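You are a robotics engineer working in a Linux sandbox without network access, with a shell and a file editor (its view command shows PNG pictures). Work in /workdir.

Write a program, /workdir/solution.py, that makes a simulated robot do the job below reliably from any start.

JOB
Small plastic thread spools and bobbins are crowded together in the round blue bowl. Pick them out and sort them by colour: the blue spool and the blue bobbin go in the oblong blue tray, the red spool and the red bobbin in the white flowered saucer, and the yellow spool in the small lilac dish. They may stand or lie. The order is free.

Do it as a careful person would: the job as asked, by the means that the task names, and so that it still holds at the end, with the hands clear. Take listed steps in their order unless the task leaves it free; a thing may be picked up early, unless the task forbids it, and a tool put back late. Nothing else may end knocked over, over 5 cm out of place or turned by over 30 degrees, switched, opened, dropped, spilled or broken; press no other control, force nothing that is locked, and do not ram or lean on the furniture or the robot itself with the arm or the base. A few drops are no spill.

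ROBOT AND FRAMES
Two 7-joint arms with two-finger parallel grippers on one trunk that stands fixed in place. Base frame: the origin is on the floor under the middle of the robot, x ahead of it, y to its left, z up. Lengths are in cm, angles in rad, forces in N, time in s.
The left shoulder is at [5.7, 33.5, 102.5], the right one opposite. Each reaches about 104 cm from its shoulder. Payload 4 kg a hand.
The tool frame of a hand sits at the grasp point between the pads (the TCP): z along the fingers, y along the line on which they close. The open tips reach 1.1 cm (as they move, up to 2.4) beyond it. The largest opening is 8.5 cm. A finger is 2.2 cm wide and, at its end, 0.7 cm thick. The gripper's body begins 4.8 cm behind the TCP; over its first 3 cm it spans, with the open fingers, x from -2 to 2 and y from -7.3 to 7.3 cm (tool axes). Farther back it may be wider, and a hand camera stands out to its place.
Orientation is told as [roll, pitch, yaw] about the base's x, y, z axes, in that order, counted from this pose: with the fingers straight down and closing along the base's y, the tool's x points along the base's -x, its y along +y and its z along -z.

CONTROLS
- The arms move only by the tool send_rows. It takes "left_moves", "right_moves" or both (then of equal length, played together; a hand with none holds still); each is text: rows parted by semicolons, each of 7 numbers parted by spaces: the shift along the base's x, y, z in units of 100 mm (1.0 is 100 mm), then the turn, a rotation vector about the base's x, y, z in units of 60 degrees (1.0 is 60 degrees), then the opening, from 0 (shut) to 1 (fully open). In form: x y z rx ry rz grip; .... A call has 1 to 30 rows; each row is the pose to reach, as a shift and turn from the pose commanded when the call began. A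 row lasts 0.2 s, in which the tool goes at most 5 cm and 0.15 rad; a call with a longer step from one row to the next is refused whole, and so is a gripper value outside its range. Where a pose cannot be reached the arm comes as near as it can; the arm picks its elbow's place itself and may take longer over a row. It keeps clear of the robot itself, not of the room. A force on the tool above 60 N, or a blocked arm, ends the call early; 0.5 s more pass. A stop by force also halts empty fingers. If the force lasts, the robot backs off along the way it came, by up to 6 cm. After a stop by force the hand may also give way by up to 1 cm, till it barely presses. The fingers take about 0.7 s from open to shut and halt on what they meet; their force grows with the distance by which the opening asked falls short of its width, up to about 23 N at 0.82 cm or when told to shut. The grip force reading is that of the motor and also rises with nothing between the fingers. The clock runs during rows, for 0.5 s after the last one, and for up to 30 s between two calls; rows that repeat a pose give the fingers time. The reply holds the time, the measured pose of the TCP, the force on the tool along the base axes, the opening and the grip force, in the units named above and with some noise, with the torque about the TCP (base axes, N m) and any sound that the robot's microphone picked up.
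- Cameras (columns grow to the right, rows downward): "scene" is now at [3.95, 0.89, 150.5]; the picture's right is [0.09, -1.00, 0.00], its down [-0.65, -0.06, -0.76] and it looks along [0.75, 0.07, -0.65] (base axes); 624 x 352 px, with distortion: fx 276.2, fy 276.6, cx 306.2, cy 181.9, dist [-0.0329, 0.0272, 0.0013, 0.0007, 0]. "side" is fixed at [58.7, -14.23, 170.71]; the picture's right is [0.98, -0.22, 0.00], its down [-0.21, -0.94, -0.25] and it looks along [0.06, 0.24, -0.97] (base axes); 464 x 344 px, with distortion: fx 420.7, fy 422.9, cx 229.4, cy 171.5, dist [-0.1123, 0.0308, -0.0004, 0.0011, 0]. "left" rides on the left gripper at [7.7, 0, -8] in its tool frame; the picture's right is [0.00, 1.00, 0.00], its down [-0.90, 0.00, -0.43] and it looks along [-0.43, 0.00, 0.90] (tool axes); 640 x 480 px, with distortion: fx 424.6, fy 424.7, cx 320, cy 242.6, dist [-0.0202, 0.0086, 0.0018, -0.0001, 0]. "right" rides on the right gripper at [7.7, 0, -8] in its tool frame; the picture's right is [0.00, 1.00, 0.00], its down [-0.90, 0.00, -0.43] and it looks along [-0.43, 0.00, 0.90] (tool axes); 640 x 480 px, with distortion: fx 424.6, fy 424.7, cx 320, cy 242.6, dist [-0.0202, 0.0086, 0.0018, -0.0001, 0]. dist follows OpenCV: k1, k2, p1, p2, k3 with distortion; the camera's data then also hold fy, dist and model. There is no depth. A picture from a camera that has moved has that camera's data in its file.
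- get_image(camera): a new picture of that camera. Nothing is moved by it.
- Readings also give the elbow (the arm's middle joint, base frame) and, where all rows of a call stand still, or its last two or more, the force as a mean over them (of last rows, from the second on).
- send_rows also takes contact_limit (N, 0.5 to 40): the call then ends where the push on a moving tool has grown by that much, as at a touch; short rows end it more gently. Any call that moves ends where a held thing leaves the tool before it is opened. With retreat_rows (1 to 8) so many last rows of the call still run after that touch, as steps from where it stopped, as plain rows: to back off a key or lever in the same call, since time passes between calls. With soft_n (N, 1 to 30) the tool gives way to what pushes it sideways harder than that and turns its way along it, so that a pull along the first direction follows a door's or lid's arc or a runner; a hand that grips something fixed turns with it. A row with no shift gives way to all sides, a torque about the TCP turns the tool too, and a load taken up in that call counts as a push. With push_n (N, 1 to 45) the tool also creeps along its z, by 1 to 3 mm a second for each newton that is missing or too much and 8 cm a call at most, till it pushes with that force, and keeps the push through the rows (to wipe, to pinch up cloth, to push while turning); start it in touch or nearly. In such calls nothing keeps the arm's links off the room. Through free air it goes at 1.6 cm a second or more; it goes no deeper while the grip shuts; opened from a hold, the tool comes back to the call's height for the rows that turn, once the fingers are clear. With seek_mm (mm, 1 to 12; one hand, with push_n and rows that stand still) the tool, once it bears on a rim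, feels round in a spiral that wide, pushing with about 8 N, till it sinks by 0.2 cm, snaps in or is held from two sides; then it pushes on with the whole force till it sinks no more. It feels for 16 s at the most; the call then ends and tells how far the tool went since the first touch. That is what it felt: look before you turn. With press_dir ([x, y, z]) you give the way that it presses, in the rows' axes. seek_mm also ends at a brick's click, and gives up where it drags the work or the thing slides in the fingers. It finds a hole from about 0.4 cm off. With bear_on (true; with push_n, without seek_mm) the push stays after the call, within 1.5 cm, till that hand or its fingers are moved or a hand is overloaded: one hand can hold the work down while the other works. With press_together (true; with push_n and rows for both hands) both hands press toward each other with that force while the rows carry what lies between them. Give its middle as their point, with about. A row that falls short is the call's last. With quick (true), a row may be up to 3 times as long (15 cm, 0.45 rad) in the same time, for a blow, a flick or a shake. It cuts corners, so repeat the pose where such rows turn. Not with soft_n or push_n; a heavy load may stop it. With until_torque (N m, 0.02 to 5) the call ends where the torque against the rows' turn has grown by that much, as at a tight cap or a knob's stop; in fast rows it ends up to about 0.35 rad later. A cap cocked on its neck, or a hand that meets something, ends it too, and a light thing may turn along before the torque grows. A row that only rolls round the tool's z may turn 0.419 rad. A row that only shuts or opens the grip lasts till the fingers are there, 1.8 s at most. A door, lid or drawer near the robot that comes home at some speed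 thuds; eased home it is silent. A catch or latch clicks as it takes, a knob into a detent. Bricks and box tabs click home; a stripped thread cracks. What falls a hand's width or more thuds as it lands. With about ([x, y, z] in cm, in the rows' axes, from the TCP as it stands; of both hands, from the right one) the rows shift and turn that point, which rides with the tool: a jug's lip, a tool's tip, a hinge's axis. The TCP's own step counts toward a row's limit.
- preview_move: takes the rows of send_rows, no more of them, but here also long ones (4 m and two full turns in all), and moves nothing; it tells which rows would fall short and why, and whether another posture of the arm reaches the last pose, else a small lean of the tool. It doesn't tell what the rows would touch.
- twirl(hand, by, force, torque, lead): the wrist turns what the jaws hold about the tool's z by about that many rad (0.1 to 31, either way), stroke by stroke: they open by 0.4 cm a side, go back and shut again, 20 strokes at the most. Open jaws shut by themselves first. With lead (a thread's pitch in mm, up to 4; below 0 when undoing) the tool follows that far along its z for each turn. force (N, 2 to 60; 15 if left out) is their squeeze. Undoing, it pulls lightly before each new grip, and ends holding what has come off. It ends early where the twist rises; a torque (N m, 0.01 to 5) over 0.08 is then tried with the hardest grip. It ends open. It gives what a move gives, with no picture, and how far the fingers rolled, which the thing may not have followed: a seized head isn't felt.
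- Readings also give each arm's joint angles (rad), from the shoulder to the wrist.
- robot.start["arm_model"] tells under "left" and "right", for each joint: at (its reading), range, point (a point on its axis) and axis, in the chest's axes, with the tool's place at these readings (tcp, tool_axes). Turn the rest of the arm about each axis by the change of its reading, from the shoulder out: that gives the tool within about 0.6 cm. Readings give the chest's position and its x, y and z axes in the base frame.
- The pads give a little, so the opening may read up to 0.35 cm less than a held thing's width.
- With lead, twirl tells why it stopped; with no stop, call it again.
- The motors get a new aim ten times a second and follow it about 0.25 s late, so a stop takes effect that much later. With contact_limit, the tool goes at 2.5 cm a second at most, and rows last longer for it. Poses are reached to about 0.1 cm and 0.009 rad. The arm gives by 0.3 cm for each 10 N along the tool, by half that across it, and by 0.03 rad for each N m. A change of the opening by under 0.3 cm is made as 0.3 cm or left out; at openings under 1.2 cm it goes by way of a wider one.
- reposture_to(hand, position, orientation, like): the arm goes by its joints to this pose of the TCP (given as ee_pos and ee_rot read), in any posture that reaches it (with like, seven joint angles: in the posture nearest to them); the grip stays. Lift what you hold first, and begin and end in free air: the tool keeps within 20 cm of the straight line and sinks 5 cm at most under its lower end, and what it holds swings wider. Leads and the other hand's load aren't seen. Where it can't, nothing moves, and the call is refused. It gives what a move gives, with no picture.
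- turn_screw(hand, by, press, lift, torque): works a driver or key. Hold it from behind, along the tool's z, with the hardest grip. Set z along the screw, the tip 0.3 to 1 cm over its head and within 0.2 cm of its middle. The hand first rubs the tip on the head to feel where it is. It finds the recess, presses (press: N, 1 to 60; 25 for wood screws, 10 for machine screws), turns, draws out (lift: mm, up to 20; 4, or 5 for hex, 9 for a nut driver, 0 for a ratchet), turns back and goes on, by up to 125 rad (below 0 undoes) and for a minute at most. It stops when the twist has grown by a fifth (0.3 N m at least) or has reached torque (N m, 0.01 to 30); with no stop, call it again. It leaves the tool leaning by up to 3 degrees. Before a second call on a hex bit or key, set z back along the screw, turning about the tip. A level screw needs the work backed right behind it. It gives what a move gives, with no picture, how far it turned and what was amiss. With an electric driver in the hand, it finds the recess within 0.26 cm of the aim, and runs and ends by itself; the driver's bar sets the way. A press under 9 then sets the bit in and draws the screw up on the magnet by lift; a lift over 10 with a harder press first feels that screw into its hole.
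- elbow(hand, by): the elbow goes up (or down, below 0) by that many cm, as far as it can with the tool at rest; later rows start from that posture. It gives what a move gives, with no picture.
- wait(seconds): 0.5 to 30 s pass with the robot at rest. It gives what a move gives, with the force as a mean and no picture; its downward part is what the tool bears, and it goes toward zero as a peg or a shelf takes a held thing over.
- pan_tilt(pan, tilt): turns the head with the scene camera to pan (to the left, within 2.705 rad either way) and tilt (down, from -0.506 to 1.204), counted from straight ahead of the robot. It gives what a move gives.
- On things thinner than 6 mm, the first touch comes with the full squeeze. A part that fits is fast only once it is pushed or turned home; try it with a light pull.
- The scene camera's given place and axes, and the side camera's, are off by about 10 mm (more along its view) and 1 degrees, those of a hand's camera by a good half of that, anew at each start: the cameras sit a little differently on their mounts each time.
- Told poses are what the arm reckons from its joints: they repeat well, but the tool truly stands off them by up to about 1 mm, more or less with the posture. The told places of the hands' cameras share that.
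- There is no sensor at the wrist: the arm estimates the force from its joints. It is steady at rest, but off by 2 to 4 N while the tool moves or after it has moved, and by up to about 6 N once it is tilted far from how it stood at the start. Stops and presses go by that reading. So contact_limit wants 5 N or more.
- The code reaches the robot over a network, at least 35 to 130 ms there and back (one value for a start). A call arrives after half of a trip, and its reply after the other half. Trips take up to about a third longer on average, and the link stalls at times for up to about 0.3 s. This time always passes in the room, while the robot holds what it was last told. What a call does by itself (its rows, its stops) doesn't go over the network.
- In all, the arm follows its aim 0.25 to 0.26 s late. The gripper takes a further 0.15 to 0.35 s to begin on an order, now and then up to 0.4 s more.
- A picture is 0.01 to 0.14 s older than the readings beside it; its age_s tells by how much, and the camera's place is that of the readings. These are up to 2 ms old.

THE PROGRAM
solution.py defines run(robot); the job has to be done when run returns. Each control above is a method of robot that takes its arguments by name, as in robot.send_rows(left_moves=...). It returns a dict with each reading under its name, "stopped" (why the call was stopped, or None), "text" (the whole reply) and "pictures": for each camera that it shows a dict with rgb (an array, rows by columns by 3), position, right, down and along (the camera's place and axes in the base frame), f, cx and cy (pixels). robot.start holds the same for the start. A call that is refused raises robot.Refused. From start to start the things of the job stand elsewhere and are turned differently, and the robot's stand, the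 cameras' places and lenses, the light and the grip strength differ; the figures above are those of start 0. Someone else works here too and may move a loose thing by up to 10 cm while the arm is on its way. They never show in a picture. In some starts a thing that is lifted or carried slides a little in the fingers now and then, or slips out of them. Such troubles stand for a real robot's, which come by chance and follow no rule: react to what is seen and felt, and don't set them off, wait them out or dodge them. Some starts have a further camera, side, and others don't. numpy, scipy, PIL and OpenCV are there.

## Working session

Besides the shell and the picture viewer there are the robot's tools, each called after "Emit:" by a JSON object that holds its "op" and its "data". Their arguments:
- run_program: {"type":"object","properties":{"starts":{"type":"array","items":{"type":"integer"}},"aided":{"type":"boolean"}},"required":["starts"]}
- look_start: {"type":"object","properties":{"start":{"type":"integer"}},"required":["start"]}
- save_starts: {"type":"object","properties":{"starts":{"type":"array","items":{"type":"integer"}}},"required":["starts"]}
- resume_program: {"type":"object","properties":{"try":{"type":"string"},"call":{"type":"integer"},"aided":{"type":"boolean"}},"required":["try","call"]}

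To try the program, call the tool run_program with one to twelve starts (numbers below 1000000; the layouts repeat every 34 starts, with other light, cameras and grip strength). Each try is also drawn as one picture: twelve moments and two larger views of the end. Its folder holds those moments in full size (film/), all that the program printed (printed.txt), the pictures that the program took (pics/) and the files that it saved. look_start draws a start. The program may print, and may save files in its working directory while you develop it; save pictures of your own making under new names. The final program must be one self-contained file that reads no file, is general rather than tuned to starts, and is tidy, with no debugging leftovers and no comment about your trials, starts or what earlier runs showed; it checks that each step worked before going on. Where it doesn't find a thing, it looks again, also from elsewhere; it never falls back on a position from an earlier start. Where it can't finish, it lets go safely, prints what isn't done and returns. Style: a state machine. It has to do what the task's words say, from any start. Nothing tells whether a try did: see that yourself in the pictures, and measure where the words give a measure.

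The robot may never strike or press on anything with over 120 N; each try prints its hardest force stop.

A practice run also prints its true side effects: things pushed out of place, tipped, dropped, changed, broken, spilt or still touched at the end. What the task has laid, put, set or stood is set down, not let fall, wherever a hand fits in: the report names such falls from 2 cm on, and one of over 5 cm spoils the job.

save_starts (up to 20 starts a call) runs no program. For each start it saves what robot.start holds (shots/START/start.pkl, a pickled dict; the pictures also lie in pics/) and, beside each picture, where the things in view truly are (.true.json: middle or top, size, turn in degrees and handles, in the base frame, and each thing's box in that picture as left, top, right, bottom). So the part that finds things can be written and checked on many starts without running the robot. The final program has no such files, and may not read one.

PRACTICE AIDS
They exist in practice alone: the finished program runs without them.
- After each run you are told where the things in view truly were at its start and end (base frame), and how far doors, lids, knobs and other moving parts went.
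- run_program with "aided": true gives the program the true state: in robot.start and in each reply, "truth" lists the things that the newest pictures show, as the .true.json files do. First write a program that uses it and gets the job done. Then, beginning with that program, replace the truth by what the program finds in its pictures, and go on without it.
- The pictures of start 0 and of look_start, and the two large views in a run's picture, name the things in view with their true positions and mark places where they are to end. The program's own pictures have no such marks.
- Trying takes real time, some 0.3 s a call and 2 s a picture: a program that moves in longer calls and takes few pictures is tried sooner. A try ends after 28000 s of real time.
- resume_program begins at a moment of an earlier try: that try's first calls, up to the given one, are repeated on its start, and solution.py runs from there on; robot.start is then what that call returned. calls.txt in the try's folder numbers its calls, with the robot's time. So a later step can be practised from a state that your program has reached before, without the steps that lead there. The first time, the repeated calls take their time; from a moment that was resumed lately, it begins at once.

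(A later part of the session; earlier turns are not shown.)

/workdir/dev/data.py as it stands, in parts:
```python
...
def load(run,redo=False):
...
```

```bash
cd /workdir; cat dev/see1.py dev/see2.py
```

```text
# ------------------------------------------------------------------ pictures

@dataclass(eq=False)
class Lens:
    """What has been learnt about one hand camera: its turn and shift on the mount, its colour cast."""
    mount: np.ndarray = field(default_factory=lambda: np.zeros(6))
    gain: np.ndarray = field(default_factory=lambda: np.ones(3))


class Chart:
    """A square grid on a level plane; columns run along x and rows along y."""

    def __init__(self, middle, width, cell):
        self.cell, self.size = cell, int(width / cell)
        self.corner = middle - np.array([width / 2, width / 2, 0])

    def point(self, column, row):
        return self.corner + np.array([column, row, 0]) * self.cell


def sample(image, pixels):
    values = cv2.remap(image, pixels.astype(np.float32).reshape(1, -1, 2), None, cv2.INTER_LINEAR)
    return values.reshape(pixels.shape[:-1] + image.shape[2:])


class View:
    """One picture of a hand camera, freed of distortion, with the means to measure in it."""

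    def __init__(self, picture, lens, tool, opening):
        self.lens, self.tool, self.opening = lens, tool, opening
        self.matrix = np.array([[picture["f"], 0, picture["cx"]],
                                [0, picture.get("fy", picture["f"]), picture["cy"]], [0, 0, 1]])
        self.raw = cv2.undistort(picture["rgb"], self.matrix, np.array(picture.get("dist", np.zeros(5))))
        self.told_axes = np.array([picture["right"], picture["down"], picture["along"]]).T
        self.told_at = np.array(picture["position"])
        self.develop()

    def remount(self):
        self.axes = self.told_axes @ Rotation.from_rotvec(self.lens.mount[:3]).as_matrix()
        self.at = self.told_at + self.told_axes @ self.lens.mount[3:]

    def develop(self):
        """Applies what is known of the lens, and marks the pixels that the fingers leave free."""
        self.remount()
        self.rgb = cv2.GaussianBlur((self.raw * self.lens.gain).astype(np.float32), (0, 0), 0.7)
        self.free = np.zeros(self.raw.shape[:2], np.float32)
        self.free[2:-2, 2:-2] = 1
        fingers = gripper_points(self.opening)[:-4]
        for part in (fingers[fingers[:, 1] > 0], fingers[fingers[:, 1] <= 0]):
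            self.paint(self.free, self.tool.place(part), 8 if self.lens.mount.any() else 35)
        self.shade = np.log(self.rgb + 10)
        hue, saturation, value = cv2.split(cv2.cvtColor(self.rgb / 255, cv2.COLOR_RGB2HSV))
        self.threads = {colour: np.float32((np.abs(wrap(hue - middle)) < leeway) & (saturation > least) & (value > 0.06))
                        for colour, (middle, leeway, least) in THREAD_HUES.items()}

    def paint(self, mask, points, margin):
        """Clears a mask within the outline of some points and a margin of pixels round it."""
        hull = cv2.convexHull(np.clip(self.pixels(points), -2000, 2000).astype(np.int32))
        cv2.fillConvexPoly(mask, hull, 0)
        cv2.polylines(mask, [hull], True, 0, 2 * margin)

    def pixels(self, points):
        rays = (points - self.at) @ self.axes @ self.matrix.T
        return rays[..., :2] / np.maximum(rays[..., 2:], 0.5)

    def scale(self, point):
        """Pixels to the cm at a point."""
        return self.matrix[0, 0] / max(1.0, (point - self.at) @ self.axes[:, 2])

    def slope(self, point):
        """How far the line of sight to a point is off the vertical."""
        return math.degrees(math.acos(unit(self.at - point)[2]))

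    def frames(self, points):
        return sample(self.free, self.pixels(points)) > 0.99

    def on_level(self, pixels, height):
        rays = np.c_[pixels, np.ones(len(pixels))] @ np.linalg.inv(self.matrix).T @ self.axes.T
        return self.at + rays * ((height - self.at[2]) / np.minimum(rays[:, 2:], -0.05))

    def middle(self, height):
        return self.on_level(self.matrix[None, :2, 2], height)[0]

    def chart(self, height, cell):
        """A chart of what the picture shows of a level."""
        middle = self.middle(height)
        return Chart(middle, 2.0 * np.linalg.norm(middle - self.at), cell)

    def from_above(self, image, chart):
        """An image as it would look from straight above if everything lay on the chart's level."""
        to_rays = np.column_stack([chart.cell * np.eye(3)[:, :2], chart.corner - self.at])
        return cv2.warpPerspective(image, self.matrix @ self.axes.T @ to_rays, (chart.size, chart.size),
                                   flags=cv2.INTER_LINEAR | cv2.WARP_INVERSE_MAP)


# ------------------------------------------------------------------ calibration on the table's grain

def wood_mask(view):
    red, green, blue = cv2.split(cv2.GaussianBlur(view.rgb, (0, 0), 1.3))
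    wood = (red > 1.25 * blue + 4) & (red > 0.95 * green) & (red > 45) & (view.free > 0)
    return cv2.erode(wood.astype(np.uint8), np.ones((7, 7), np.uint8)).astype(np.float32)


def grain(view, chart):
    """The fine pattern of the bare table top from above, and where it is valid."""
    mask = wood_mask(view)
    shade = view.from_above(np.log(view.raw.mean(2, dtype=np.float32) + 10) * mask, chart)
    weight = view.from_above(mask, chart)
    fine, coarse = (cv2.GaussianBlur(shade, (0, 0), s) / (cv2.GaussianBlur(weight, (0, 0), s) + 1e-4)
                    for s in (1.0, 4.0))
    return (fine - coarse) * (weight > 0.99), weight > 0.99


def table_height(first, second):
    """The level on which the grain of two views coincides, or None."""
    lowest_camera = min(first.at[2], second.at[2])
    best, height = 0.25, None
    for level in np.arange(lowest_camera - 65, lowest_camera - 15, 0.4):
        chart = Chart((first.middle(level) + second.middle(level)) / 2, 45, 0.2)
        (a, valid_a), (b, valid_b) = grain(first, chart), grain(second, chart)
        both = valid_a & valid_b
        if both.sum() > 2000:
            match = cv2.matchTemplate(a * both, (b * both)[2:-2, 2:-2], cv2.TM_CCORR_NORMED).max()
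            if match > best:
                best, height = match, level
    return height


def grain_matches(first, second, chart, reach, half=20):
    """Pairs of chart points at which two charts of the grain show the same patch."""
    pairs = []
    span = half + reach
    for row in range(span, chart.size - span, 24):
        for column in range(span, chart.size - span, 24):
            patch = np.s_[row - half:row + half + 1, column - half:column + half + 1]
            if min(first[1][patch].mean(), second[1][patch].mean()) < 0.85:
                continue
            window = second[0][row - span:row + span + 1, column - span:column + span + 1]
            score = cv2.matchTemplate(window, first[0][patch], cv2.TM_CCOEFF_NORMED)
            r, c = np.unravel_index(score.argmax(), score.shape)
            if score[r, c] < 0.65 or min(r, c) == 0 or max(r, c) == 2 * reach:
                continue
            s = score[r - 1:r + 2, c - 1:c + 2]
            twist = (s[2, 2] + s[0, 0] - s[2, 0] - s[0, 2]) / 4
            curve = np.array([[s[1, 2] + s[1, 0] - 2 * s[1, 1], twist],
                              [twist, s[2, 1] + s[0, 1] - 2 * s[1, 1]]])
            if np.linalg.eigvalsh(curve)[1] < -0.006:
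                fine = np.linalg.solve(curve, [s[1, 0] - s[1, 2], s[0, 1] - s[2, 1]]) / 2
                pairs.append((chart.point(column, row),
                              chart.point(column + c - reach + fine[0], row + r - reach + fine[1])))
    return np.array(pairs)


def calibrate(views, middle):
    """Fits the lenses so that all views show the grain near a point of the table in the same place.

    Returns the table's height, or None if the views do not agree well enough.
    """
    lenses = list(dict.fromkeys(view.lens for view in views))
    guess = np.r_[np.zeros(6 * len(lenses)), middle[2]]
    links = []

    def misfit(x):
        mounts = x[:-1].reshape(-1, 6)
        for lens, mount in zip(lenses, mounts):
            lens.mount = mount
        for view in views:
            view.remount()
        gaps = [(a.on_level(in_a, x[-1]) - b.on_level(in_b, x[-1]))[:, :2].ravel() * min(1, 4 / len(in_a) ** 0.5)
                for a, in_a, b, in_b in links]
        return np.concatenate([*gaps, 3 * mounts[:, :3].ravel(), 0.05 * mounts[:, 3:].ravel()])

    for reach in (28, 10, 4):
        misfit(guess)
        chart = Chart(np.r_[middle[:2], guess[-1]], 60, 0.1)
        grains = [grain(view, chart) for view in views]
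        links.clear()
        for (a, grain_a), (b, grain_b) in itertools.combinations(zip(views, grains), 2):
            pairs = grain_matches(grain_a, grain_b, chart, reach)
            if len(pairs) >= 3:
                links.append((a, a.pixels(pairs[:, 0]), b, b.pixels(pairs[:, 1])))
        if len(links) < len(views):
            return None
        guess = least_squares(misfit, guess, loss="soft_l1", f_scale=0.05, x_scale="jac", max_nfev=30).x
    if np.median(np.abs(misfit(guess))) > 0.08:
        return None
    for lens in lenses:
        wood = np.vstack([view.raw[wood_mask(view) > 0] for view in views if view.lens is lens])
        lens.gain = WOOD_COLOUR / np.median(wood, axis=0)
    for view in views:
        view.develop()
    return guess[-1]


# ------------------------------------------------------------------ outlines

def trace_edges(view, image, points, tangents, reach):
    """Looks square to an outline, up to `reach` off it, for the strongest step in an image.

    Returns each step's pixel, the direction looked along, and the step's height (NaN if not in view).
    """
    start = view.pixels(points)
    normals = (view.pixels(points + 0.05 * tangents) - start)[:, ::-1] * [1, -1]
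    normals /= np.linalg.norm(normals, axis=1, keepdims=True) + 1e-9
    span = math.ceil(reach * view.scale(points.mean(0)) + 1.5)
    steps = np.arange(-span, span + 0.1, 0.5)
    probes = start[:, None] + steps[:, None] * normals[:, None]
    values = np.atleast_3d(sample(image, probes))
    rise = np.linalg.norm(values[:, 6:] - values[:, :-6], axis=2)
    seen = sample(view.free, probes).min(1) > 0.99
    return start + steps[3 + rise.argmax(1), None] * normals, normals, np.where(seen, rise.max(1), np.nan)


def fit_outline(view, image, outline, guess, reaches, least_step, prior=lambda x: []):
    """Fits the parameters of an outline to the edges in an image, looking less far in each round.

    outline(x) gives points, their tangents, and which of them face the camera.
    Returns the parameters, the share of points in view, and the share of those that lie on an edge.
    """
    def misses(x):
        return ((view.pixels(outline(x)[0]) - found) * normals).sum(1) / view.scale(points.mean(0))

    for reach in [*reaches, None]:
        points, tangents, shown = outline(guess)
        found, normals, rise = trace_edges(view, image, points, tangents, reach or 0.3)
        strong = shown & (rise > least_step)
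        if reach and strong.sum() >= 8:
            guess = least_squares(lambda x: np.r_[misses(x)[strong], prior(x)], guess,
                                  loss="cauchy", f_scale=reach / 4, max_nfev=8).x
    in_view = (shown & np.isfinite(rise)).sum()
    return guess, in_view / shown.sum(), (strong & (np.abs(misses(guess)) < 0.15)).sum() / max(in_view, 1)


# ------------------------------------------------------------------ finding vessels

def vessel_outline(vessel, view):
    """A vessel's silhouette: its rim or, where the outer wall shows, its foot."""
    turn = np.array([heading(vessel.yaw), heading(vessel.yaw + 90)])
    around = 6.0 * np.array([heading(angle)[:2] for angle in range(0, 360, 5)])
    core = np.clip(around, np.negative(VESSEL_CORE[vessel.name]), VESSEL_CORE[vessel.name])
    normals = (around - core) / np.linalg.norm(around - core, axis=1, keepdims=True) @ turn
    radius, height = vessel.wall[-1]
    rim = vessel.foot + core @ turn + radius * normals + (height - 0.1) * UP
    foot = vessel.foot + core @ turn + VESSEL_FOOT[vessel.name] * normals
    foot_shows = ((view.on_level(view.pixels(foot), rim[0, 2]) - rim) * normals).sum(1) > 0
    return np.where(foot_shows[:, None], foot, rim), np.cross(UP, normals), np.ones(len(rim), bool)


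def locate_vessel(view, name, table, warmth):
    """The place where a patch of the vessel's shape and tint stands out most from the wood, or None."""
    chart = view.chart(table + VESSEL_WALL[name][-1][1], 0.25)
    red, green, blue = cv2.split(np.log(view.rgb + 5))
    redness, leeway, blueness, darkest, brightest = VESSEL_TINT[name]
    tinted = ((np.hypot((red - green - redness) / leeway, (blue - green - blueness) / 0.15) < 1)
              & (view.rgb[..., 1] > darkest) & (view.rgb[..., 1] < brightest))
    tinted, evidence = (view.from_above(image.astype(np.float32) * view.free, chart)
                        for image in (tinted, 0.5 * tinted + np.where(warmth < 0.08, 0.5, -1.0)))
    grid = chart.cell * np.dstack([*np.mgrid[-36:37, -36:37][::-1], np.zeros((73, 73))])
    best, found = 0.5, None
    for yaw in range(0, 180, 10) if any(VESSEL_CORE[name]) else (0,):
        out = Vessel(name, np.zeros(3), yaw).from_core(grid) - VESSEL_WALL[name][-1][0]
        inside, around = ((part / part.sum()).astype(np.float32) for part in (out < 0, (out > 0) & (out < 1.4)))
        score = cv2.filter2D(evidence, -1, inside - around, borderType=cv2.BORDER_CONSTANT)
        score *= cv2.filter2D(tinted, -1, inside, borderType=cv2.BORDER_CONSTANT) > 0.22
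        _, top, _, where = cv2.minMaxLoc(score)
        if top > best:
            best, found = top, Vessel(name, np.r_[chart.point(*where)[:2], table], yaw)
    return found


def fit_vessel(view, warmth, rough, reaches):
    """The vessel fitted to the edges near a rough place, with the shares that fit_outline gives."""
    def build(x):
        yaw = rough.yaw + 10 * x[2] * any(VESSEL_CORE[rough.name])
        return Vessel(rough.name, rough.foot + (x[0], x[1], 0), yaw)

    x, in_view, on_edge = fit_outline(view, warmth, lambda x: vessel_outline(build(x), view),
                                      np.zeros(3), reaches, 0.035, lambda x: 0.03 * x)
    return build(x), in_view, on_edge


def update_vessel(world, view, name):
    """Enters a vessel where this view shows it, or strikes it out if its known place is seen to be bare."""
    red, _, blue = cv2.split(view.rgb)
    warmth = (red - blue) / (red + blue + 160)
    known, to_beat = world.vessels.get(name), 0.0
    if known and view.slope(known.foot) < 45:
        fitted, in_view, on_edge = fit_vessel(view, warmth, known, (0.5, 0.3))
        to_beat = in_view * on_edge + 0.15
        if min(in_view, on_edge) > 0.62:
            world.vessels[name] = fitted
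        elif in_view > 0.35 and on_edge < 0.4 and view.slope(known.foot) < 35:
            del world.vessels[name]
    rough = locate_vessel(view, name, world.table, warmth)
    if rough and view.slope(rough.foot) < 45:
        fitted, in_view, on_edge = fit_vessel(view, warmth, rough, (1.0, 0.5, 0.3))
        if min(in_view, on_edge) > 0.62 and in_view * on_edge > to_beat:
            world.vessels[name] = fitted


# ------------------------------------------------------------------ finding reels

def face_outline(reel, radius):
    """A circle on the upper flange of a standing reel."""
    points = reel.ring(reel.size.length / 2, radius)
    return points, np.cross(UP, points - reel.centre) / radius, np.ones(len(points), bool)


def near_arc(reel, eye, along, radius, half_angle, count=9):
    """The part of a circle round a reel's axis that faces an eye, with its tangents."""
    side = unit(np.cross(reel.axis, eye - reel.centre))
    angles = np.radians(np.linspace(-half_angle, half_angle, count))[:, None]
    outward = np.cos(angles) * np.cross(side, reel.axis) + np.sin(angles) * side
    return reel.centre + along * reel.axis + radius * outward, np.cross(reel.axis, outward)


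def thread_outline(reel, eye, fringe=0.0):
    """The border of a reel's thread as an eye sees it: an arc at each flange, and both sides.

    The sides fade into their surroundings, so they may seem to lie out or in by a `fringe`.
    """
    radius, length = reel.size.thread_radius, reel.size.thread_length
    parts = [near_arc(reel, eye, end * length / 2, radius, 55) for end in (-1, 1)]
    parts += [(near_arc(reel, eye, level * length, radius + fringe, 87, 2)[0], [reel.axis] * 2)
              for level in np.linspace(-0.35, 0.35, 6)]
    points, tangents = (np.vstack(part) for part in zip(*parts))
    return points, tangents, np.ones(len(points), bool)


def thread_patch(reel, eye, world):
    """Points on a reel's thread, and the area that each of them shows to an eye."""
    radius, length = reel.size.thread_radius, reel.size.thread_length
    levels = np.linspace(-0.42, 0.42, 9) * length
    points = np.vstack([reel.ring(level, radius) for level in levels])
    along = np.repeat(levels, len(points) // len(levels))
    sight = unit(eye - reel.centre)
    facing = (points - reel.centre - along[:, None] * reel.axis) @ sight / radius
    rise = sight @ reel.axis
    clear_of_flange = (length / 2 - along * np.sign(rise)) * facing > 0.15 * abs(rise)
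    shown = (facing > 0.1) & clear_of_flange & world.in_sight(points, eye, reel)
    return points, facing * shown * 2 * np.pi * radius * length / len(points)


def thread_votes(view, reel, world):
    """For each colour, the area in pixels that it takes of the reel's thread in this view."""
    points, area = thread_patch(reel, view.at, world)
    area = area * view.frames(points) * view.scale(reel.centre) ** 2
    return Counter({colour: area @ sample(mask, view.pixels(points)) for colour, mask in view.threads.items()})


def dark_holes(view, height):
    """Points of a level where a small dark spot is ringed by grey or white."""
    chart = view.chart(height, 0.08)
    distance = np.hypot(*np.mgrid[-9:10, -9:10]) * chart.cell
    face = cv2.erode(view.from_above(view.rgb.min(2) * view.free, chart),
                     ((distance > 0.47) & (distance < 0.68)).astype(np.uint8))
    hole = cv2.GaussianBlur(view.from_above(view.rgb.mean(2), chart), (0, 0), 1.5)
    contrast = (face - hole) / (face + 20) * (face > 35)
    rows, columns = np.nonzero((contrast > 0.12) & (contrast == cv2.dilate(contrast, np.ones((11, 11)))))
    return [chart.point(columns[i], rows[i]) for i in np.argsort(-contrast[rows, columns])[:20]]


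def standing_reels(view, world):
    """The reels that stand on a flange, found by the bore and the rim of the upper one."""
    seeds = dark_holes(view, world.table + 3.5)
    seeds += [reel.centre + reel.half_height * UP for reel in world.reels if reel.upright]
    found = []
    for seed in filter(view.frames, seeds):
        best, choice = 0.5, None
        for kind, size in REEL_SIZE.items():
            top = view.on_level(view.pixels(seed[None]), world.table + size.length)[0]
            top = view.on_level(view.pixels(seed[None]), world.ground(top) + size.length)[0]

            def build(x):
                return Reel(kind, np.r_[x, top[2] - size.length / 2], UP)

            x, _, on_bore = fit_outline(view, view.shade, lambda x: face_outline(build(x), size.bore),
                                        top[:2], (0.2, 0.1), 0.2)
            _, in_view, on_rim = fit_outline(view, view.shade, lambda x: face_outline(build(x), size.radius),
                                             x, (), 0.06)
            if on_rim > best and on_rim + on_bore > 1.25 and in_view > 0.5 and view.slope(top) < 52:
                best, choice = on_rim, build(x)
        if choice and all(np.linalg.norm(choice.centre - other.centre) > 1.2 for other in found):
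            found.append(choice)
    return found


def has_flanges(view, world, reel):
    """Whether the picture shows pale, colourless plastic where the reel's flanges would be."""
    along = (reel.size.length + reel.size.thread_length) / 4
    points = np.vstack([near_arc(reel, view.at, end * along, reel.size.radius, 50)[0] for end in (-1, 1)])
    colours = sample(view.rgb, view.pixels(points))
    pale = colours.min(1) > np.maximum(0.62 * colours.max(1), 40)
    return pale.sum() >= 0.6 * max(world.in_sight(points, view.at, reel).sum(), 9)


def fallen_reel(view, world, kind, patch):
    """The lying or leaning reel that best explains a patch of thread colour, or None."""
    blob = np.argwhere(patch)[:, ::-1]
    spread = view.on_level(blob, world.table + 1.5)
    middle = spread.mean(0)
    long_way = bearing_of(np.linalg.eigh(np.cov(spread[:, :2].T))[1][:, 1])
    soft_patch = cv2.GaussianBlur(patch, (0, 0), 1.0)

    def overlap(reel):
        points, shown = thread_patch(reel, view.at, world)
        both = shown @ sample(patch, view.pixels(points))
        return both / (shown.sum() + max(len(blob) / view.scale(points.mean(0)) ** 2 - both, 0))

    best, found = 0.55, None
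    for turn, pitch in itertools.product((0, 90), np.radians((0, -17, 17, -33, 33, -48, 48, 88))):
        def build(x):
            """x holds the place, the yaw in units of 20 degrees, and the fringe."""
            reel = Reel(kind, middle, heading(20 * x[2]) * math.cos(pitch) + UP * math.sin(pitch))
            return replace(reel, centre=np.r_[x[:2], world.ground(middle) + reel.half_height])

        x = np.array([*middle[:2], (long_way + turn) / 20, 0.0])
        drawn = view.pixels(thread_outline(build(x), view.at)[0]).mean(0)
        x[:2] += np.subtract(*view.on_level(np.array([blob.mean(0), drawn]), build(x).centre[2]))[:2]
        if overlap(build(x)) < 0.45:
            continue
        x, _, on_edge = fit_outline(view, soft_patch, lambda x: thread_outline(build(x), view.at, x[3]),
                                    x, (0.6, 0.3, 0.2), 0.3, lambda x: [0.3 * x[3]])
        reel = build(x)
        at_rest = pitch == 0 or reel.upright or world.clearance(reel.points()) < 0.8
        score = overlap(reel) * (0.7 + 0.3 * on_edge) + 0.03 * (pitch == 0)
        if at_rest and score > best:
            best, found = score, reel
    plausible = found and not found.upright and view.frames(found.points()).mean() > 0.9
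    return found if plausible and has_flanges(view, world, found) else None


def fallen_reels(view, world):
    """The job's reels that do not stand, found by patches of thread that no standing reel accounts for."""
    world = replace(world, reels=[reel for reel in world.reels if reel.upright])
    open_ground = view.free.copy()
    for reel in world.reels:
        if view.slope(reel.centre) < 70:
            view.paint(open_ground, reel.points(), 3)
    border = cv2.dilate(1 - view.free, np.ones((7, 7))) > 0
    found = []
    for kind, colour, _ in JOBS:
        full_area = 2 * REEL_SIZE[kind].thread_radius * REEL_SIZE[kind].thread_length
        patches = cv2.morphologyEx(np.uint8(view.threads[colour] * open_ground), cv2.MORPH_OPEN, np.ones((3, 3)))
        count, labels, stats, middles = cv2.connectedComponentsWithStats(patches)
        for label in range(1, count):
            middle = view.on_level(middles[label][None], world.table + 1.5)[0]
            share = stats[label, cv2.CC_STAT_AREA] / view.scale(middle) ** 2 / full_area
            if 0.4 < share < 1.8 and view.slope(middle) < 45 and not border[labels == label].any():
                found.append(fallen_reel(view, world, kind, np.float32(labels == label)))
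    return [reel for reel in found if reel]


def update_reels(world, view, seen, standing):
    """Merges the standing, or the fallen, reels of a view into the world. Returns their entries."""
    entries = []
    for reel in seen:
        same = next((known for known in world.reels if known.kind == reel.kind and known not in entries
                     and np.linalg.norm(known.centre - reel.centre) < 1.0), None)
        if same:
            same.centre, same.axis = reel.centre, reel.axis
        else:
            world.reels.append(reel)
        entries.append(same or reel)
    for known in [reel for reel in world.reels if reel not in entries]:
        top = known.centre + known.half_height * UP + 0.9 * np.array([heading(a) for a in range(0, 360, 45)])
        if not known.upright:
            top = np.vstack([top, known.centre + np.outer((-0.8, 0.8), known.size.length * known.axis) + 1.5 * UP])
        in_plain_view = (view.slope(known.centre) < 40 and view.frames(top).all()
                         and world.in_sight(top, view.at, known).all())
        displaced = any(known.distance(entry.spine()).min() < 0.3 for entry in entries)
        if displaced or (in_plain_view and known.upright == standing):
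            world.reels.remove(known)
    return entries


def absorb(world, view):
    """Brings the world up to date with a view. Returns the reels that it shows."""
    for name in VESSEL_WALL:
        update_vessel(world, view, name)
    shown = update_reels(world, view, standing_reels(view, world), True)
    shown += update_reels(world, view, fallen_reels(view, world), False)
    for reel in shown:
        reel.votes.update(thread_votes(view, reel, world))
    return shown
```

```bash
cd /workdir; cat dev/devlog.py dev/drop.py dev/build.sh /tmp/tr.sh; cat runs/012_start35/trace.txt | cut -c1-300; cat runs/012_start35/printed.txt; ls runs/012_start35
```

```text
# ---- development only
import pickle, time, traceback
LOG = []; TRACE = []; STATE = ['']
def run(robot):
    class Proxy:
        def __getattr__(s, n):
            f = getattr(robot, n)
            if n in ('send_rows', 'reposture_to'):
                def g(**k):
                    r = f(**k); h = k.get('hand') or ('left' if 'left_moves' in k else 'right')
                    snd = [l for l in r['text'].split('\n') if not l.startswith(('left', 'right', 'chest', 'head', 'time', 'stopped'))]
                    TRACE.append(f"    {r['time']:.1f} {n[:4]} {h} pos {r[h+'_ee_pos']} open {r[h+'_opening']} F {r[h+'_wrist_force']} q {np.round(r[h+'_joint angles'],1).tolist()} {(r['stopped'] or '')[:150]} {snd or ''}")
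                    return r
                return g
            if n == 'get_image':
                def g(**k):
                    r = f(**k); a = S.arms[k['camera']]; p = dict(r['pictures'][k['camera']])
                    P = a.measured_pose()
                    LOG.append(dict(hand=a.name, tag=STATE[0], pic=p, truth=r.get('truth'), pose=dict(at=P.at, bearing=P.bearing, lean=P.lean, roll=P.roll),
                                    opening=a.read('opening'), time=a.reading['time'], held=S.held and (S.held.kind, S.held.centre, S.held.axis)))
                    TRACE.append(f"    pic {len(LOG)-1}")
                    return r
                return g
            return f
    S = Sorter(Proxy())
    def wrapstate(name):
        f = getattr(S, name)
        def g():
            STATE[0] = name; t = time.process_time(); TRACE.append(f"{name} {S.job} {S.arm and S.arm.name}")
            r = (HOOK and HOOK(S, name)) or f()
            if name in ('survey', 'inspect', 'search', 'approach', 'hover', 'verify', 'check', 'lift', 'carry', 'recover'):
                TRACE.append('      W ' + ' | '.join(f"{x.kind[0]} {x.colour} {x.centre.round(1).tolist()}" + ('' if x.axis[2] == 1 else f" ax{x.axis.round(2).tolist()}") for x in S.world.reels))
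                TRACE.append('      V ' + ' | '.join(f"{n} {v.foot.round(2).tolist()} {v.yaw:.0f}" for n, v in S.world.vessels.items()))
            if name == 'hover' and S.grip: TRACE.append(f"      G {S.grip.pose.at.round(2)} b{S.grip.pose.bearing:.0f} l{S.grip.pose.lean:.0f} r{S.grip.pose.roll:.0f} o{S.grip.opening:.1f} c{S.grip.clearance:.2f}")
            if name == 'carry' and S.release: TRACE.append(f"      R {S.release.pose.at.round(2)} b{S.release.pose.bearing:.0f} l{S.release.pose.lean:.0f} o{S.release.opening:.1f} c{S.release.clearance:.2f}")
            if S.held: TRACE.append(f"      H {S.held.centre.round(2)} {S.held.axis.round(2)} { {k: round(v) for k, v in S.held.votes.items() if v > 1} }")
            TRACE.append(f"      cpu {time.process_time()-t:.1f}")
            return r
        setattr(S, name, g)
    for n in 'survey choose inspect search approach hover descend grasp lift carry step_back set_down put_back recover verify check'.split(): wrapstate(n)
    try: S.run()
    except Exception: print(traceback.format_exc()[-900:])
    open('trace.txt', 'w').write('\n'.join(TRACE))
    pickle.dump(LOG, open('log.pkl', 'wb'))
    pickle.dump(({h: a.lens.__dict__ for h, a in S.arms.items()}, S.world.table), open('cal.pkl', 'wb'))
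HOOK = None


RNG = []
def HOOK(S, name):
    if not RNG:
        RNG.append(np.random.default_rng(int(abs(S.robot.start['left_ee_pos'][0] * 1e4 + S.robot.start['right_ee_pos'][1] * 100)) + SALT))
        RNG.append([JOBS[i] for i in RNG[0].choice(5, NDROP, replace=False, p=[.25, .25, .2, .15, .15])])
    if name == 'carry' and S.job in RNG[1] and S.job[2] in S.world.vessels:
        rng = RNG[0]; RNG[1].remove(S.job); arm = S.arm
        rel = arm.planner.release(S.held, S.world.vessels[S.job[2]], arm.pose, S.grip.pose.at, False)
        t = rng.choice([0.0, rng.uniform(0, .3), rng.uniform(0, 1), rng.uniform(0, 1)])
        h = arm.planner.carry_height(arm.pose, rel.pose, S.held)
        p = arm.pose.toward(rel.pose, t).at_height(h)
        arm.follow([arm.pose.at_height(h), replace(p, lean=p.lean + rng.uniform(0, 8), roll=rng.uniform(-8, 8))], step=2.0, rest=1)
        arm.set_opening(S.held.width + 1.0)
        arm.rise()
        arm.set_opening(0.0)
        TRACE.append(f'DROP {S.job} t={t:.2f}'); print('drop', S.job[:2], round(t, 2))
        return S.recover
SALT = 0; NDROP = 2
#!/bin/bash
cd /workdir/dev; cat core.py see1.py see2.py plan.py job.py "$@" > ../solution.py; python3 -m py_compile ../solution.py && rm -rf ../__pycache__; wc -l ../solution.py
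#!/bin/bash
# brief trace: tr.sh run from to
grep -v -e cpu $1/trace.txt | sed -e 's/ q \[[^]]*\]//' -e "s/the force on the tool changed by as much as was asked.*/CONTACT/" -e "s/[(),']//g" | awk '{ if ($1=="W"||$1=="V") { if (last[$1]==$0) next; last[$1]=$0 } print }' | cut -c1-${4:-190} | sed -n "${2:-1},${3:-1000}p"
survey None None
    7.3 repo left pos [47.99, 42.01, 103.07] open 8.5 F [1.0, -0.4, -0.2] q [-0.3, 0.2, -0.1, 1.7, -0.0, 1.1, 0.2]  
    13.9 repo right pos [48.01, -42.02, 103.04] open 8.5 F [0.2, 2.2, -1.4] q [-0.1, 0.2, 0.2, 1.7, -0.1, 1.1, 0.3]  
The robot refused a call: it found no way there; nothing moved
Not done: the blue spool is not in the tray; the red spool is not in the saucer; the yellow spool is not in the dish; the red bobbin is not in the saucer; the blue bobbin is not in the tray.
cal.pkl
calls.txt
film
film.png
log.pkl
pics
printed.txt
solution.py
trace.txt
```

```bash
cd /workdir; cut -c1-400 runs/012_start35/calls.txt; python3 - <<'E'
import pickle,glob,numpy as np
for s in (0,1,35):
    try:
        d=pickle.load(open(f'shots/{s}/start.pkl','rb'))
        print(s,{k:v for k,v in d.items() if k.startswith(('left','right','chest'))})
    except Exception as e: print(e)
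E
ls shots; head -12 runs/012_start34/trace.txt | cut -c1-220
```

```text
1 7.3 s reposture_to
2 13.9 s reposture_to
0 {'left_ee_pos': [49.1, 23.34, 101.51], 'left_ee_rot': [0.0, -0.002, 0.0], 'left_wrist_force': [0.0, 0.0, 0.0], 'left_moment': [0.0, 0.0, 0.0], 'left_opening': 8.52, 'left_grip_force': 0.1, 'left_joint angles': [-0.503, 0.656, -1.274, 1.511, 0.628, 1.438, 2.347], 'left_elbow': [27.59, 46.0, 136.2], 'right_ee_pos': [50.58, -19.91, 102.62], 'right_ee_rot': [0.0, -0.002, 0.0], 'right_wrist_force': [0.0, 0.0, 0.0], 'right_moment': [0.0, 0.0, 0.0], 'right_opening': 8.52, 'right_grip_force': 0.1, 'right_joint angles': [-0.262, 0.543, -0.915, 1.41, 0.429, 1.396, 2.485], 'right_elbow': [26.29, -39.31, 138.79], 'chest position': [0.01, 0.0, 102.48], 'chest axes': [[1.0, 0.0, 0.0], [0.0, 1.0, 0.0], [0.0, 0.0, 1.0]]}
1 {'left_ee_pos': [49.82, 21.7, 104.15], 'left_ee_rot': [-0.002, 0.0, 0.0], 'left_wrist_force': [0.0, 0.0, 0.0], 'left_moment': [0.0, 0.0, 0.0], 'left_opening': 8.51, 'left_grip_force': 0.0, 'left_joint angles': [-0.091, 0.401, -0.51, 1.424, 0.194, 1.365, 2.717], 'left_elbow': [22.0, 35.09, 141.3], 'right_ee_pos': [41.13, -20.55, 107.86], 'right_ee_rot': [-0.002, 0.001, 0.002], 'right_wrist_force': [0.0, 0.0, 0.0], 'right_moment': [0.0, 0.0, 0.0], 'right_opening': 8.51, 'right_grip_force': 0.1, 'right_joint angles': [-0.555, 0.377, -1.26, 1.56, 0.36, 1.47, 2.419], 'right_elbow': [18.19, -41.7, 141.8], 'chest position': [-0.0, -0.0, 102.47], 'chest axes': [[1.0, -0.0002, 0.0], [0.0002, 1.0, 0.0], [0.0, 0.0, 1.0]]}
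35 {'left_ee_pos': [51.68, 16.9, 100.54], 'left_ee_rot': [0.0, 0.0, 0.0], 'left_wrist_force': [0.0, 0.0, 0.0], 'left_moment': [0.0, 0.0, 0.0], 'left_opening': 8.5, 'left_grip_force': 0.1, 'left_joint angles': [-0.093, 0.548, -0.721, 1.391, 0.361, 1.335, 2.503], 'left_elbow': [27.39, 35.71, 138.61], 'right_ee_pos': [46.66, -27.96, 102.08], 'right_ee_rot': [0.002, -0.002, 0.0], 'right_wrist_force': [0.0, 0.0, 0.0], 'right_moment': [0.0, 0.0, 0.0], 'right_opening': 8.5, 'right_grip_force': 0.0, 'right_joint angles': [-0.709, 0.682, -1.461, 1.6, 0.681, 1.475, 2.346], 'right_elbow': [25.0, -50.8, 135.5], 'chest position': [-0.0, 0.02, 102.48], 'chest axes': [[1.0, -0.0002, 0.0], [0.0002, 1.0, 0.0], [0.0, 0.0, 1.0]]}
0
1
10
11
12
13
14
15
16
17
18
19
2
20
21
22
23
24
25
26
27
28
29
3
30
31
32
33
34
35
36
37
38
39
4
5
6
7
8
9
survey None None
    7.6 repo left pos [47.97, 41.93, 103.03] open 8.51 F [-1.6, -0.8, 0.0] q [-0.3, 0.2, -0.1, 1.7, -0.0, 1.1, 0.2]  
    14.4 repo right pos [48.01, -42.05, 103.05] open 8.51 F [1.3, 1.4, 0.0] q [-0.1, 0.2, 0.2, 1.7, -0.1, 1.1, 0.3]  
    16.8 send left pos [62.01, 24.08, 103.96] open 8.51 F [-1.6, -0.5, -0.5] q [-0.0, 0.3, -0.2, 1.7, -0.0, 0.6, 0.1]  
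    pic 0
    19.0 send left pos [62.02, 5.99, 103.91] open 8.51 F [-3.4, -0.6, -0.6] q [0.4, 0.4, -0.1, 1.5, 0.3, 0.7, -0.4]  
    pic 1
    25.2 send left pos [68.26, 8.3, 91.02] open 8.51 F [0.1, 0.2, 0.9] q [-0.2, 1.2, -1.0, 0.9, 0.2, 1.3, 1.4]  
    pic 2
    28.5 send left pos [68.1, -0.52, 93.05] open 8.51 F [-0.3, -1.0, 0.1] q [0.4, 1.0, -0.3, 0.8, 0.2, 1.3, -0.1]  
    pic 3
    31.8 send left pos [60.75, -5.44, 91.0] open 8.51 F [-3.6, 0.4, -0.4] q [1.1, 1.0, 0.4, 0.9, 0.4, 1.3, -1.7]  
```

Emit:
{"op": "save_starts", "data": {"starts": [35]}}

```text
shots/35: start.pkl, pics/000_scene.true.json, pics/000_right.true.json, pics/000_left.true.json, pics/000_side.true.json
```

```bash
cd /workdir; grep -n -e DROP -e "^[a-z]" runs/012_start32/trace.txt | awk '{printf "%s; ", $0}' | sed -e "s/[(),']//g" | cut -c1-3500; echo; echo; grep -n -e DROP -e "^[a-z]" runs/012_start33/trace.txt | awk '{printf "%s; ", $0}' | sed -e "s/[(),']//g" | cut -c1-4500
```

```text
1:survey None None; 28:choose None right; 30:approach spool blue tray right; 36:hover spool blue tray right; 43:descend spool blue tray right; 46:grasp spool blue tray right; 50:lift spool blue tray right; 57:carry spool blue tray right; 61:DROP spool blue tray t=0.85; 66:recover spool blue tray right; 72:choose spool blue tray right; 74:approach spool blue tray right; 80:hover spool blue tray right; 87:descend spool blue tray right; 90:grasp spool blue tray right; 94:lift spool blue tray right; 101:carry spool blue tray right; 109:set_down spool blue tray right; 115:verify spool blue tray right; 121:choose spool blue tray right; 125:approach spool red saucer left; 131:hover spool red saucer left; 138:descend spool red saucer left; 141:grasp spool red saucer left; 145:lift spool red saucer left; 152:carry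 spool red saucer left; 160:set_down spool red saucer left; 166:verify spool red saucer left; 172:choose spool red saucer left; 175:approach spool yellow dish right; 181:hover spool yellow dish right; 188:descend spool yellow dish right; 191:grasp spool yellow dish right; 195:lift spool yellow dish right; 202:carry spool yellow dish right; 207:DROP spool yellow dish t=0.41; 213:recover spool yellow dish right; 219:choose spool yellow dish right; 221:approach spool yellow dish right; 227:hover spool yellow dish right; 234:descend spool yellow dish right; 237:grasp spool yellow dish right; 241:lift spool yellow dish right; 248:carry spool yellow dish right; 256:set_down spool yellow dish right; 262:verify spool yellow dish right; 268:choose spool yellow dish right; 270:search spool yellow dish right; 276:choose spool yellow dish right; 278:search spool yellow dish right; 284:choose spool yellow dish right; 287:approach bobbin red saucer left; 293:hover bobbin red saucer left; 300:descend bobbin red saucer left; 303:grasp bobbin red saucer left; 307:lift bobbin red saucer left; 314:carry bobbin red saucer left; 322:set_down bobbin red saucer left; 328:verify bobbin red saucer left; 334:choose bobbin red saucer left; 337:approach bobbin blue tray right; 343:hover bobbin blue tray right; 350:descend bobbin blue tray right; 353:grasp bobbin blue tray right; 357:lift bobbin blue tray right; 364:carry bobbin blue tray right; 372:set_down bobbin blue tray right; 378:verify bobbin blue tray right; 384:choose bobbin blue tray right; 386:check bobbin blue tray right; 395:choose bobbin blue tray left; 


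1:survey None None; 28:choose None right; 30:approach spool blue tray right; 36:hover spool blue tray right; 43:descend spool blue tray right; 46:grasp spool blue tray right; 50:lift spool blue tray right; 57:carry spool blue tray right; 61:DROP spool blue tray t=0.00; 66:recover spool blue tray right; 72:choose spool blue tray right; 76:approach spool red saucer left; 82:hover spool red saucer left; 89:descend spool red saucer left; 92:grasp spool red saucer left; 96:lift spool red saucer left; 103:carry spool red saucer left; 111:set_down spool red saucer left; 117:verify spool red saucer left; 123:choose spool red saucer left; 126:approach spool yellow dish right; 132:hover spool yellow dish right; 139:descend spool yellow dish right; 143:grasp spool yellow dish right; 147:lift spool yellow dish right; 154:carry spool yellow dish right; 162:set_down spool yellow dish right; 168:verify spool yellow dish right; 174:choose spool yellow dish right; 176:search spool yellow dish right; 182:choose spool yellow dish right; 185:approach bobbin red saucer left; 191:hover bobbin red saucer left; 198:descend bobbin red saucer left; 202:choose bobbin red saucer left; 204:approach bobbin red saucer left; 210:choose bobbin red saucer left; 212:inspect bobbin red saucer left; 218:choose bobbin red saucer left; 220:approach bobbin red saucer left; 226:hover bobbin red saucer left; 233:descend bobbin red saucer left; 236:grasp bobbin red saucer left; 240:lift bobbin red saucer left; 247:carry bobbin red saucer left; 255:set_down bobbin red saucer left; 261:verify bobbin red saucer left; 267:choose bobbin red saucer left; 270:approach bobbin blue tray right; 276:hover bobbin blue tray right; 283:descend bobbin blue tray right; 286:grasp bobbin blue tray right; 290:lift bobbin blue tray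 right; 297:carry bobbin blue tray right; 302:DROP bobbin blue tray t=0.00; 308:recover bobbin blue tray right; 314:choose bobbin blue tray right; 316:inspect bobbin blue tray right; 322:choose bobbin blue tray right; 324:approach bobbin blue tray right; 330:hover bobbin blue tray right; 337:descend bobbin blue tray right; 340:grasp bobbin blue tray right; 344:lift bobbin blue tray right; 351:carry bobbin blue tray right; 359:set_down bobbin blue tray right; 365:verify bobbin blue tray right; 371:choose bobbin blue tray right; 373:search bobbin blue tray right; 379:choose bobbin blue tray right; 381:approach spool blue tray right; 387:hover spool blue tray right; 394:choose spool blue tray right; 396:search spool blue tray right; 402:choose spool blue tray right; 404:approach spool blue tray right; 410:hover spool blue tray right; 417:choose spool blue tray right; 419:search spool blue tray right; 425:choose spool blue tray right; 427:approach spool blue tray right; 433:hover spool blue tray right; 440:choose spool blue tray right; 442:search spool blue tray right; 448:choose spool blue tray right; 450:approach spool blue tray right; 456:hover spool blue tray right; 463:choose spool blue tray right; 465:search spool blue tray right; 471:choose spool blue tray right; 473:approach spool blue tray right; 479:hover spool blue tray right; 486:choose spool blue tray right; 488:search spool blue tray right; 494:choose spool blue tray right; 496:approach spool blue tray right; 502:hover spool blue tray right; 509:choose spool blue tray right; 511:check spool blue tray right; 522:choose spool blue tray left; 
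```

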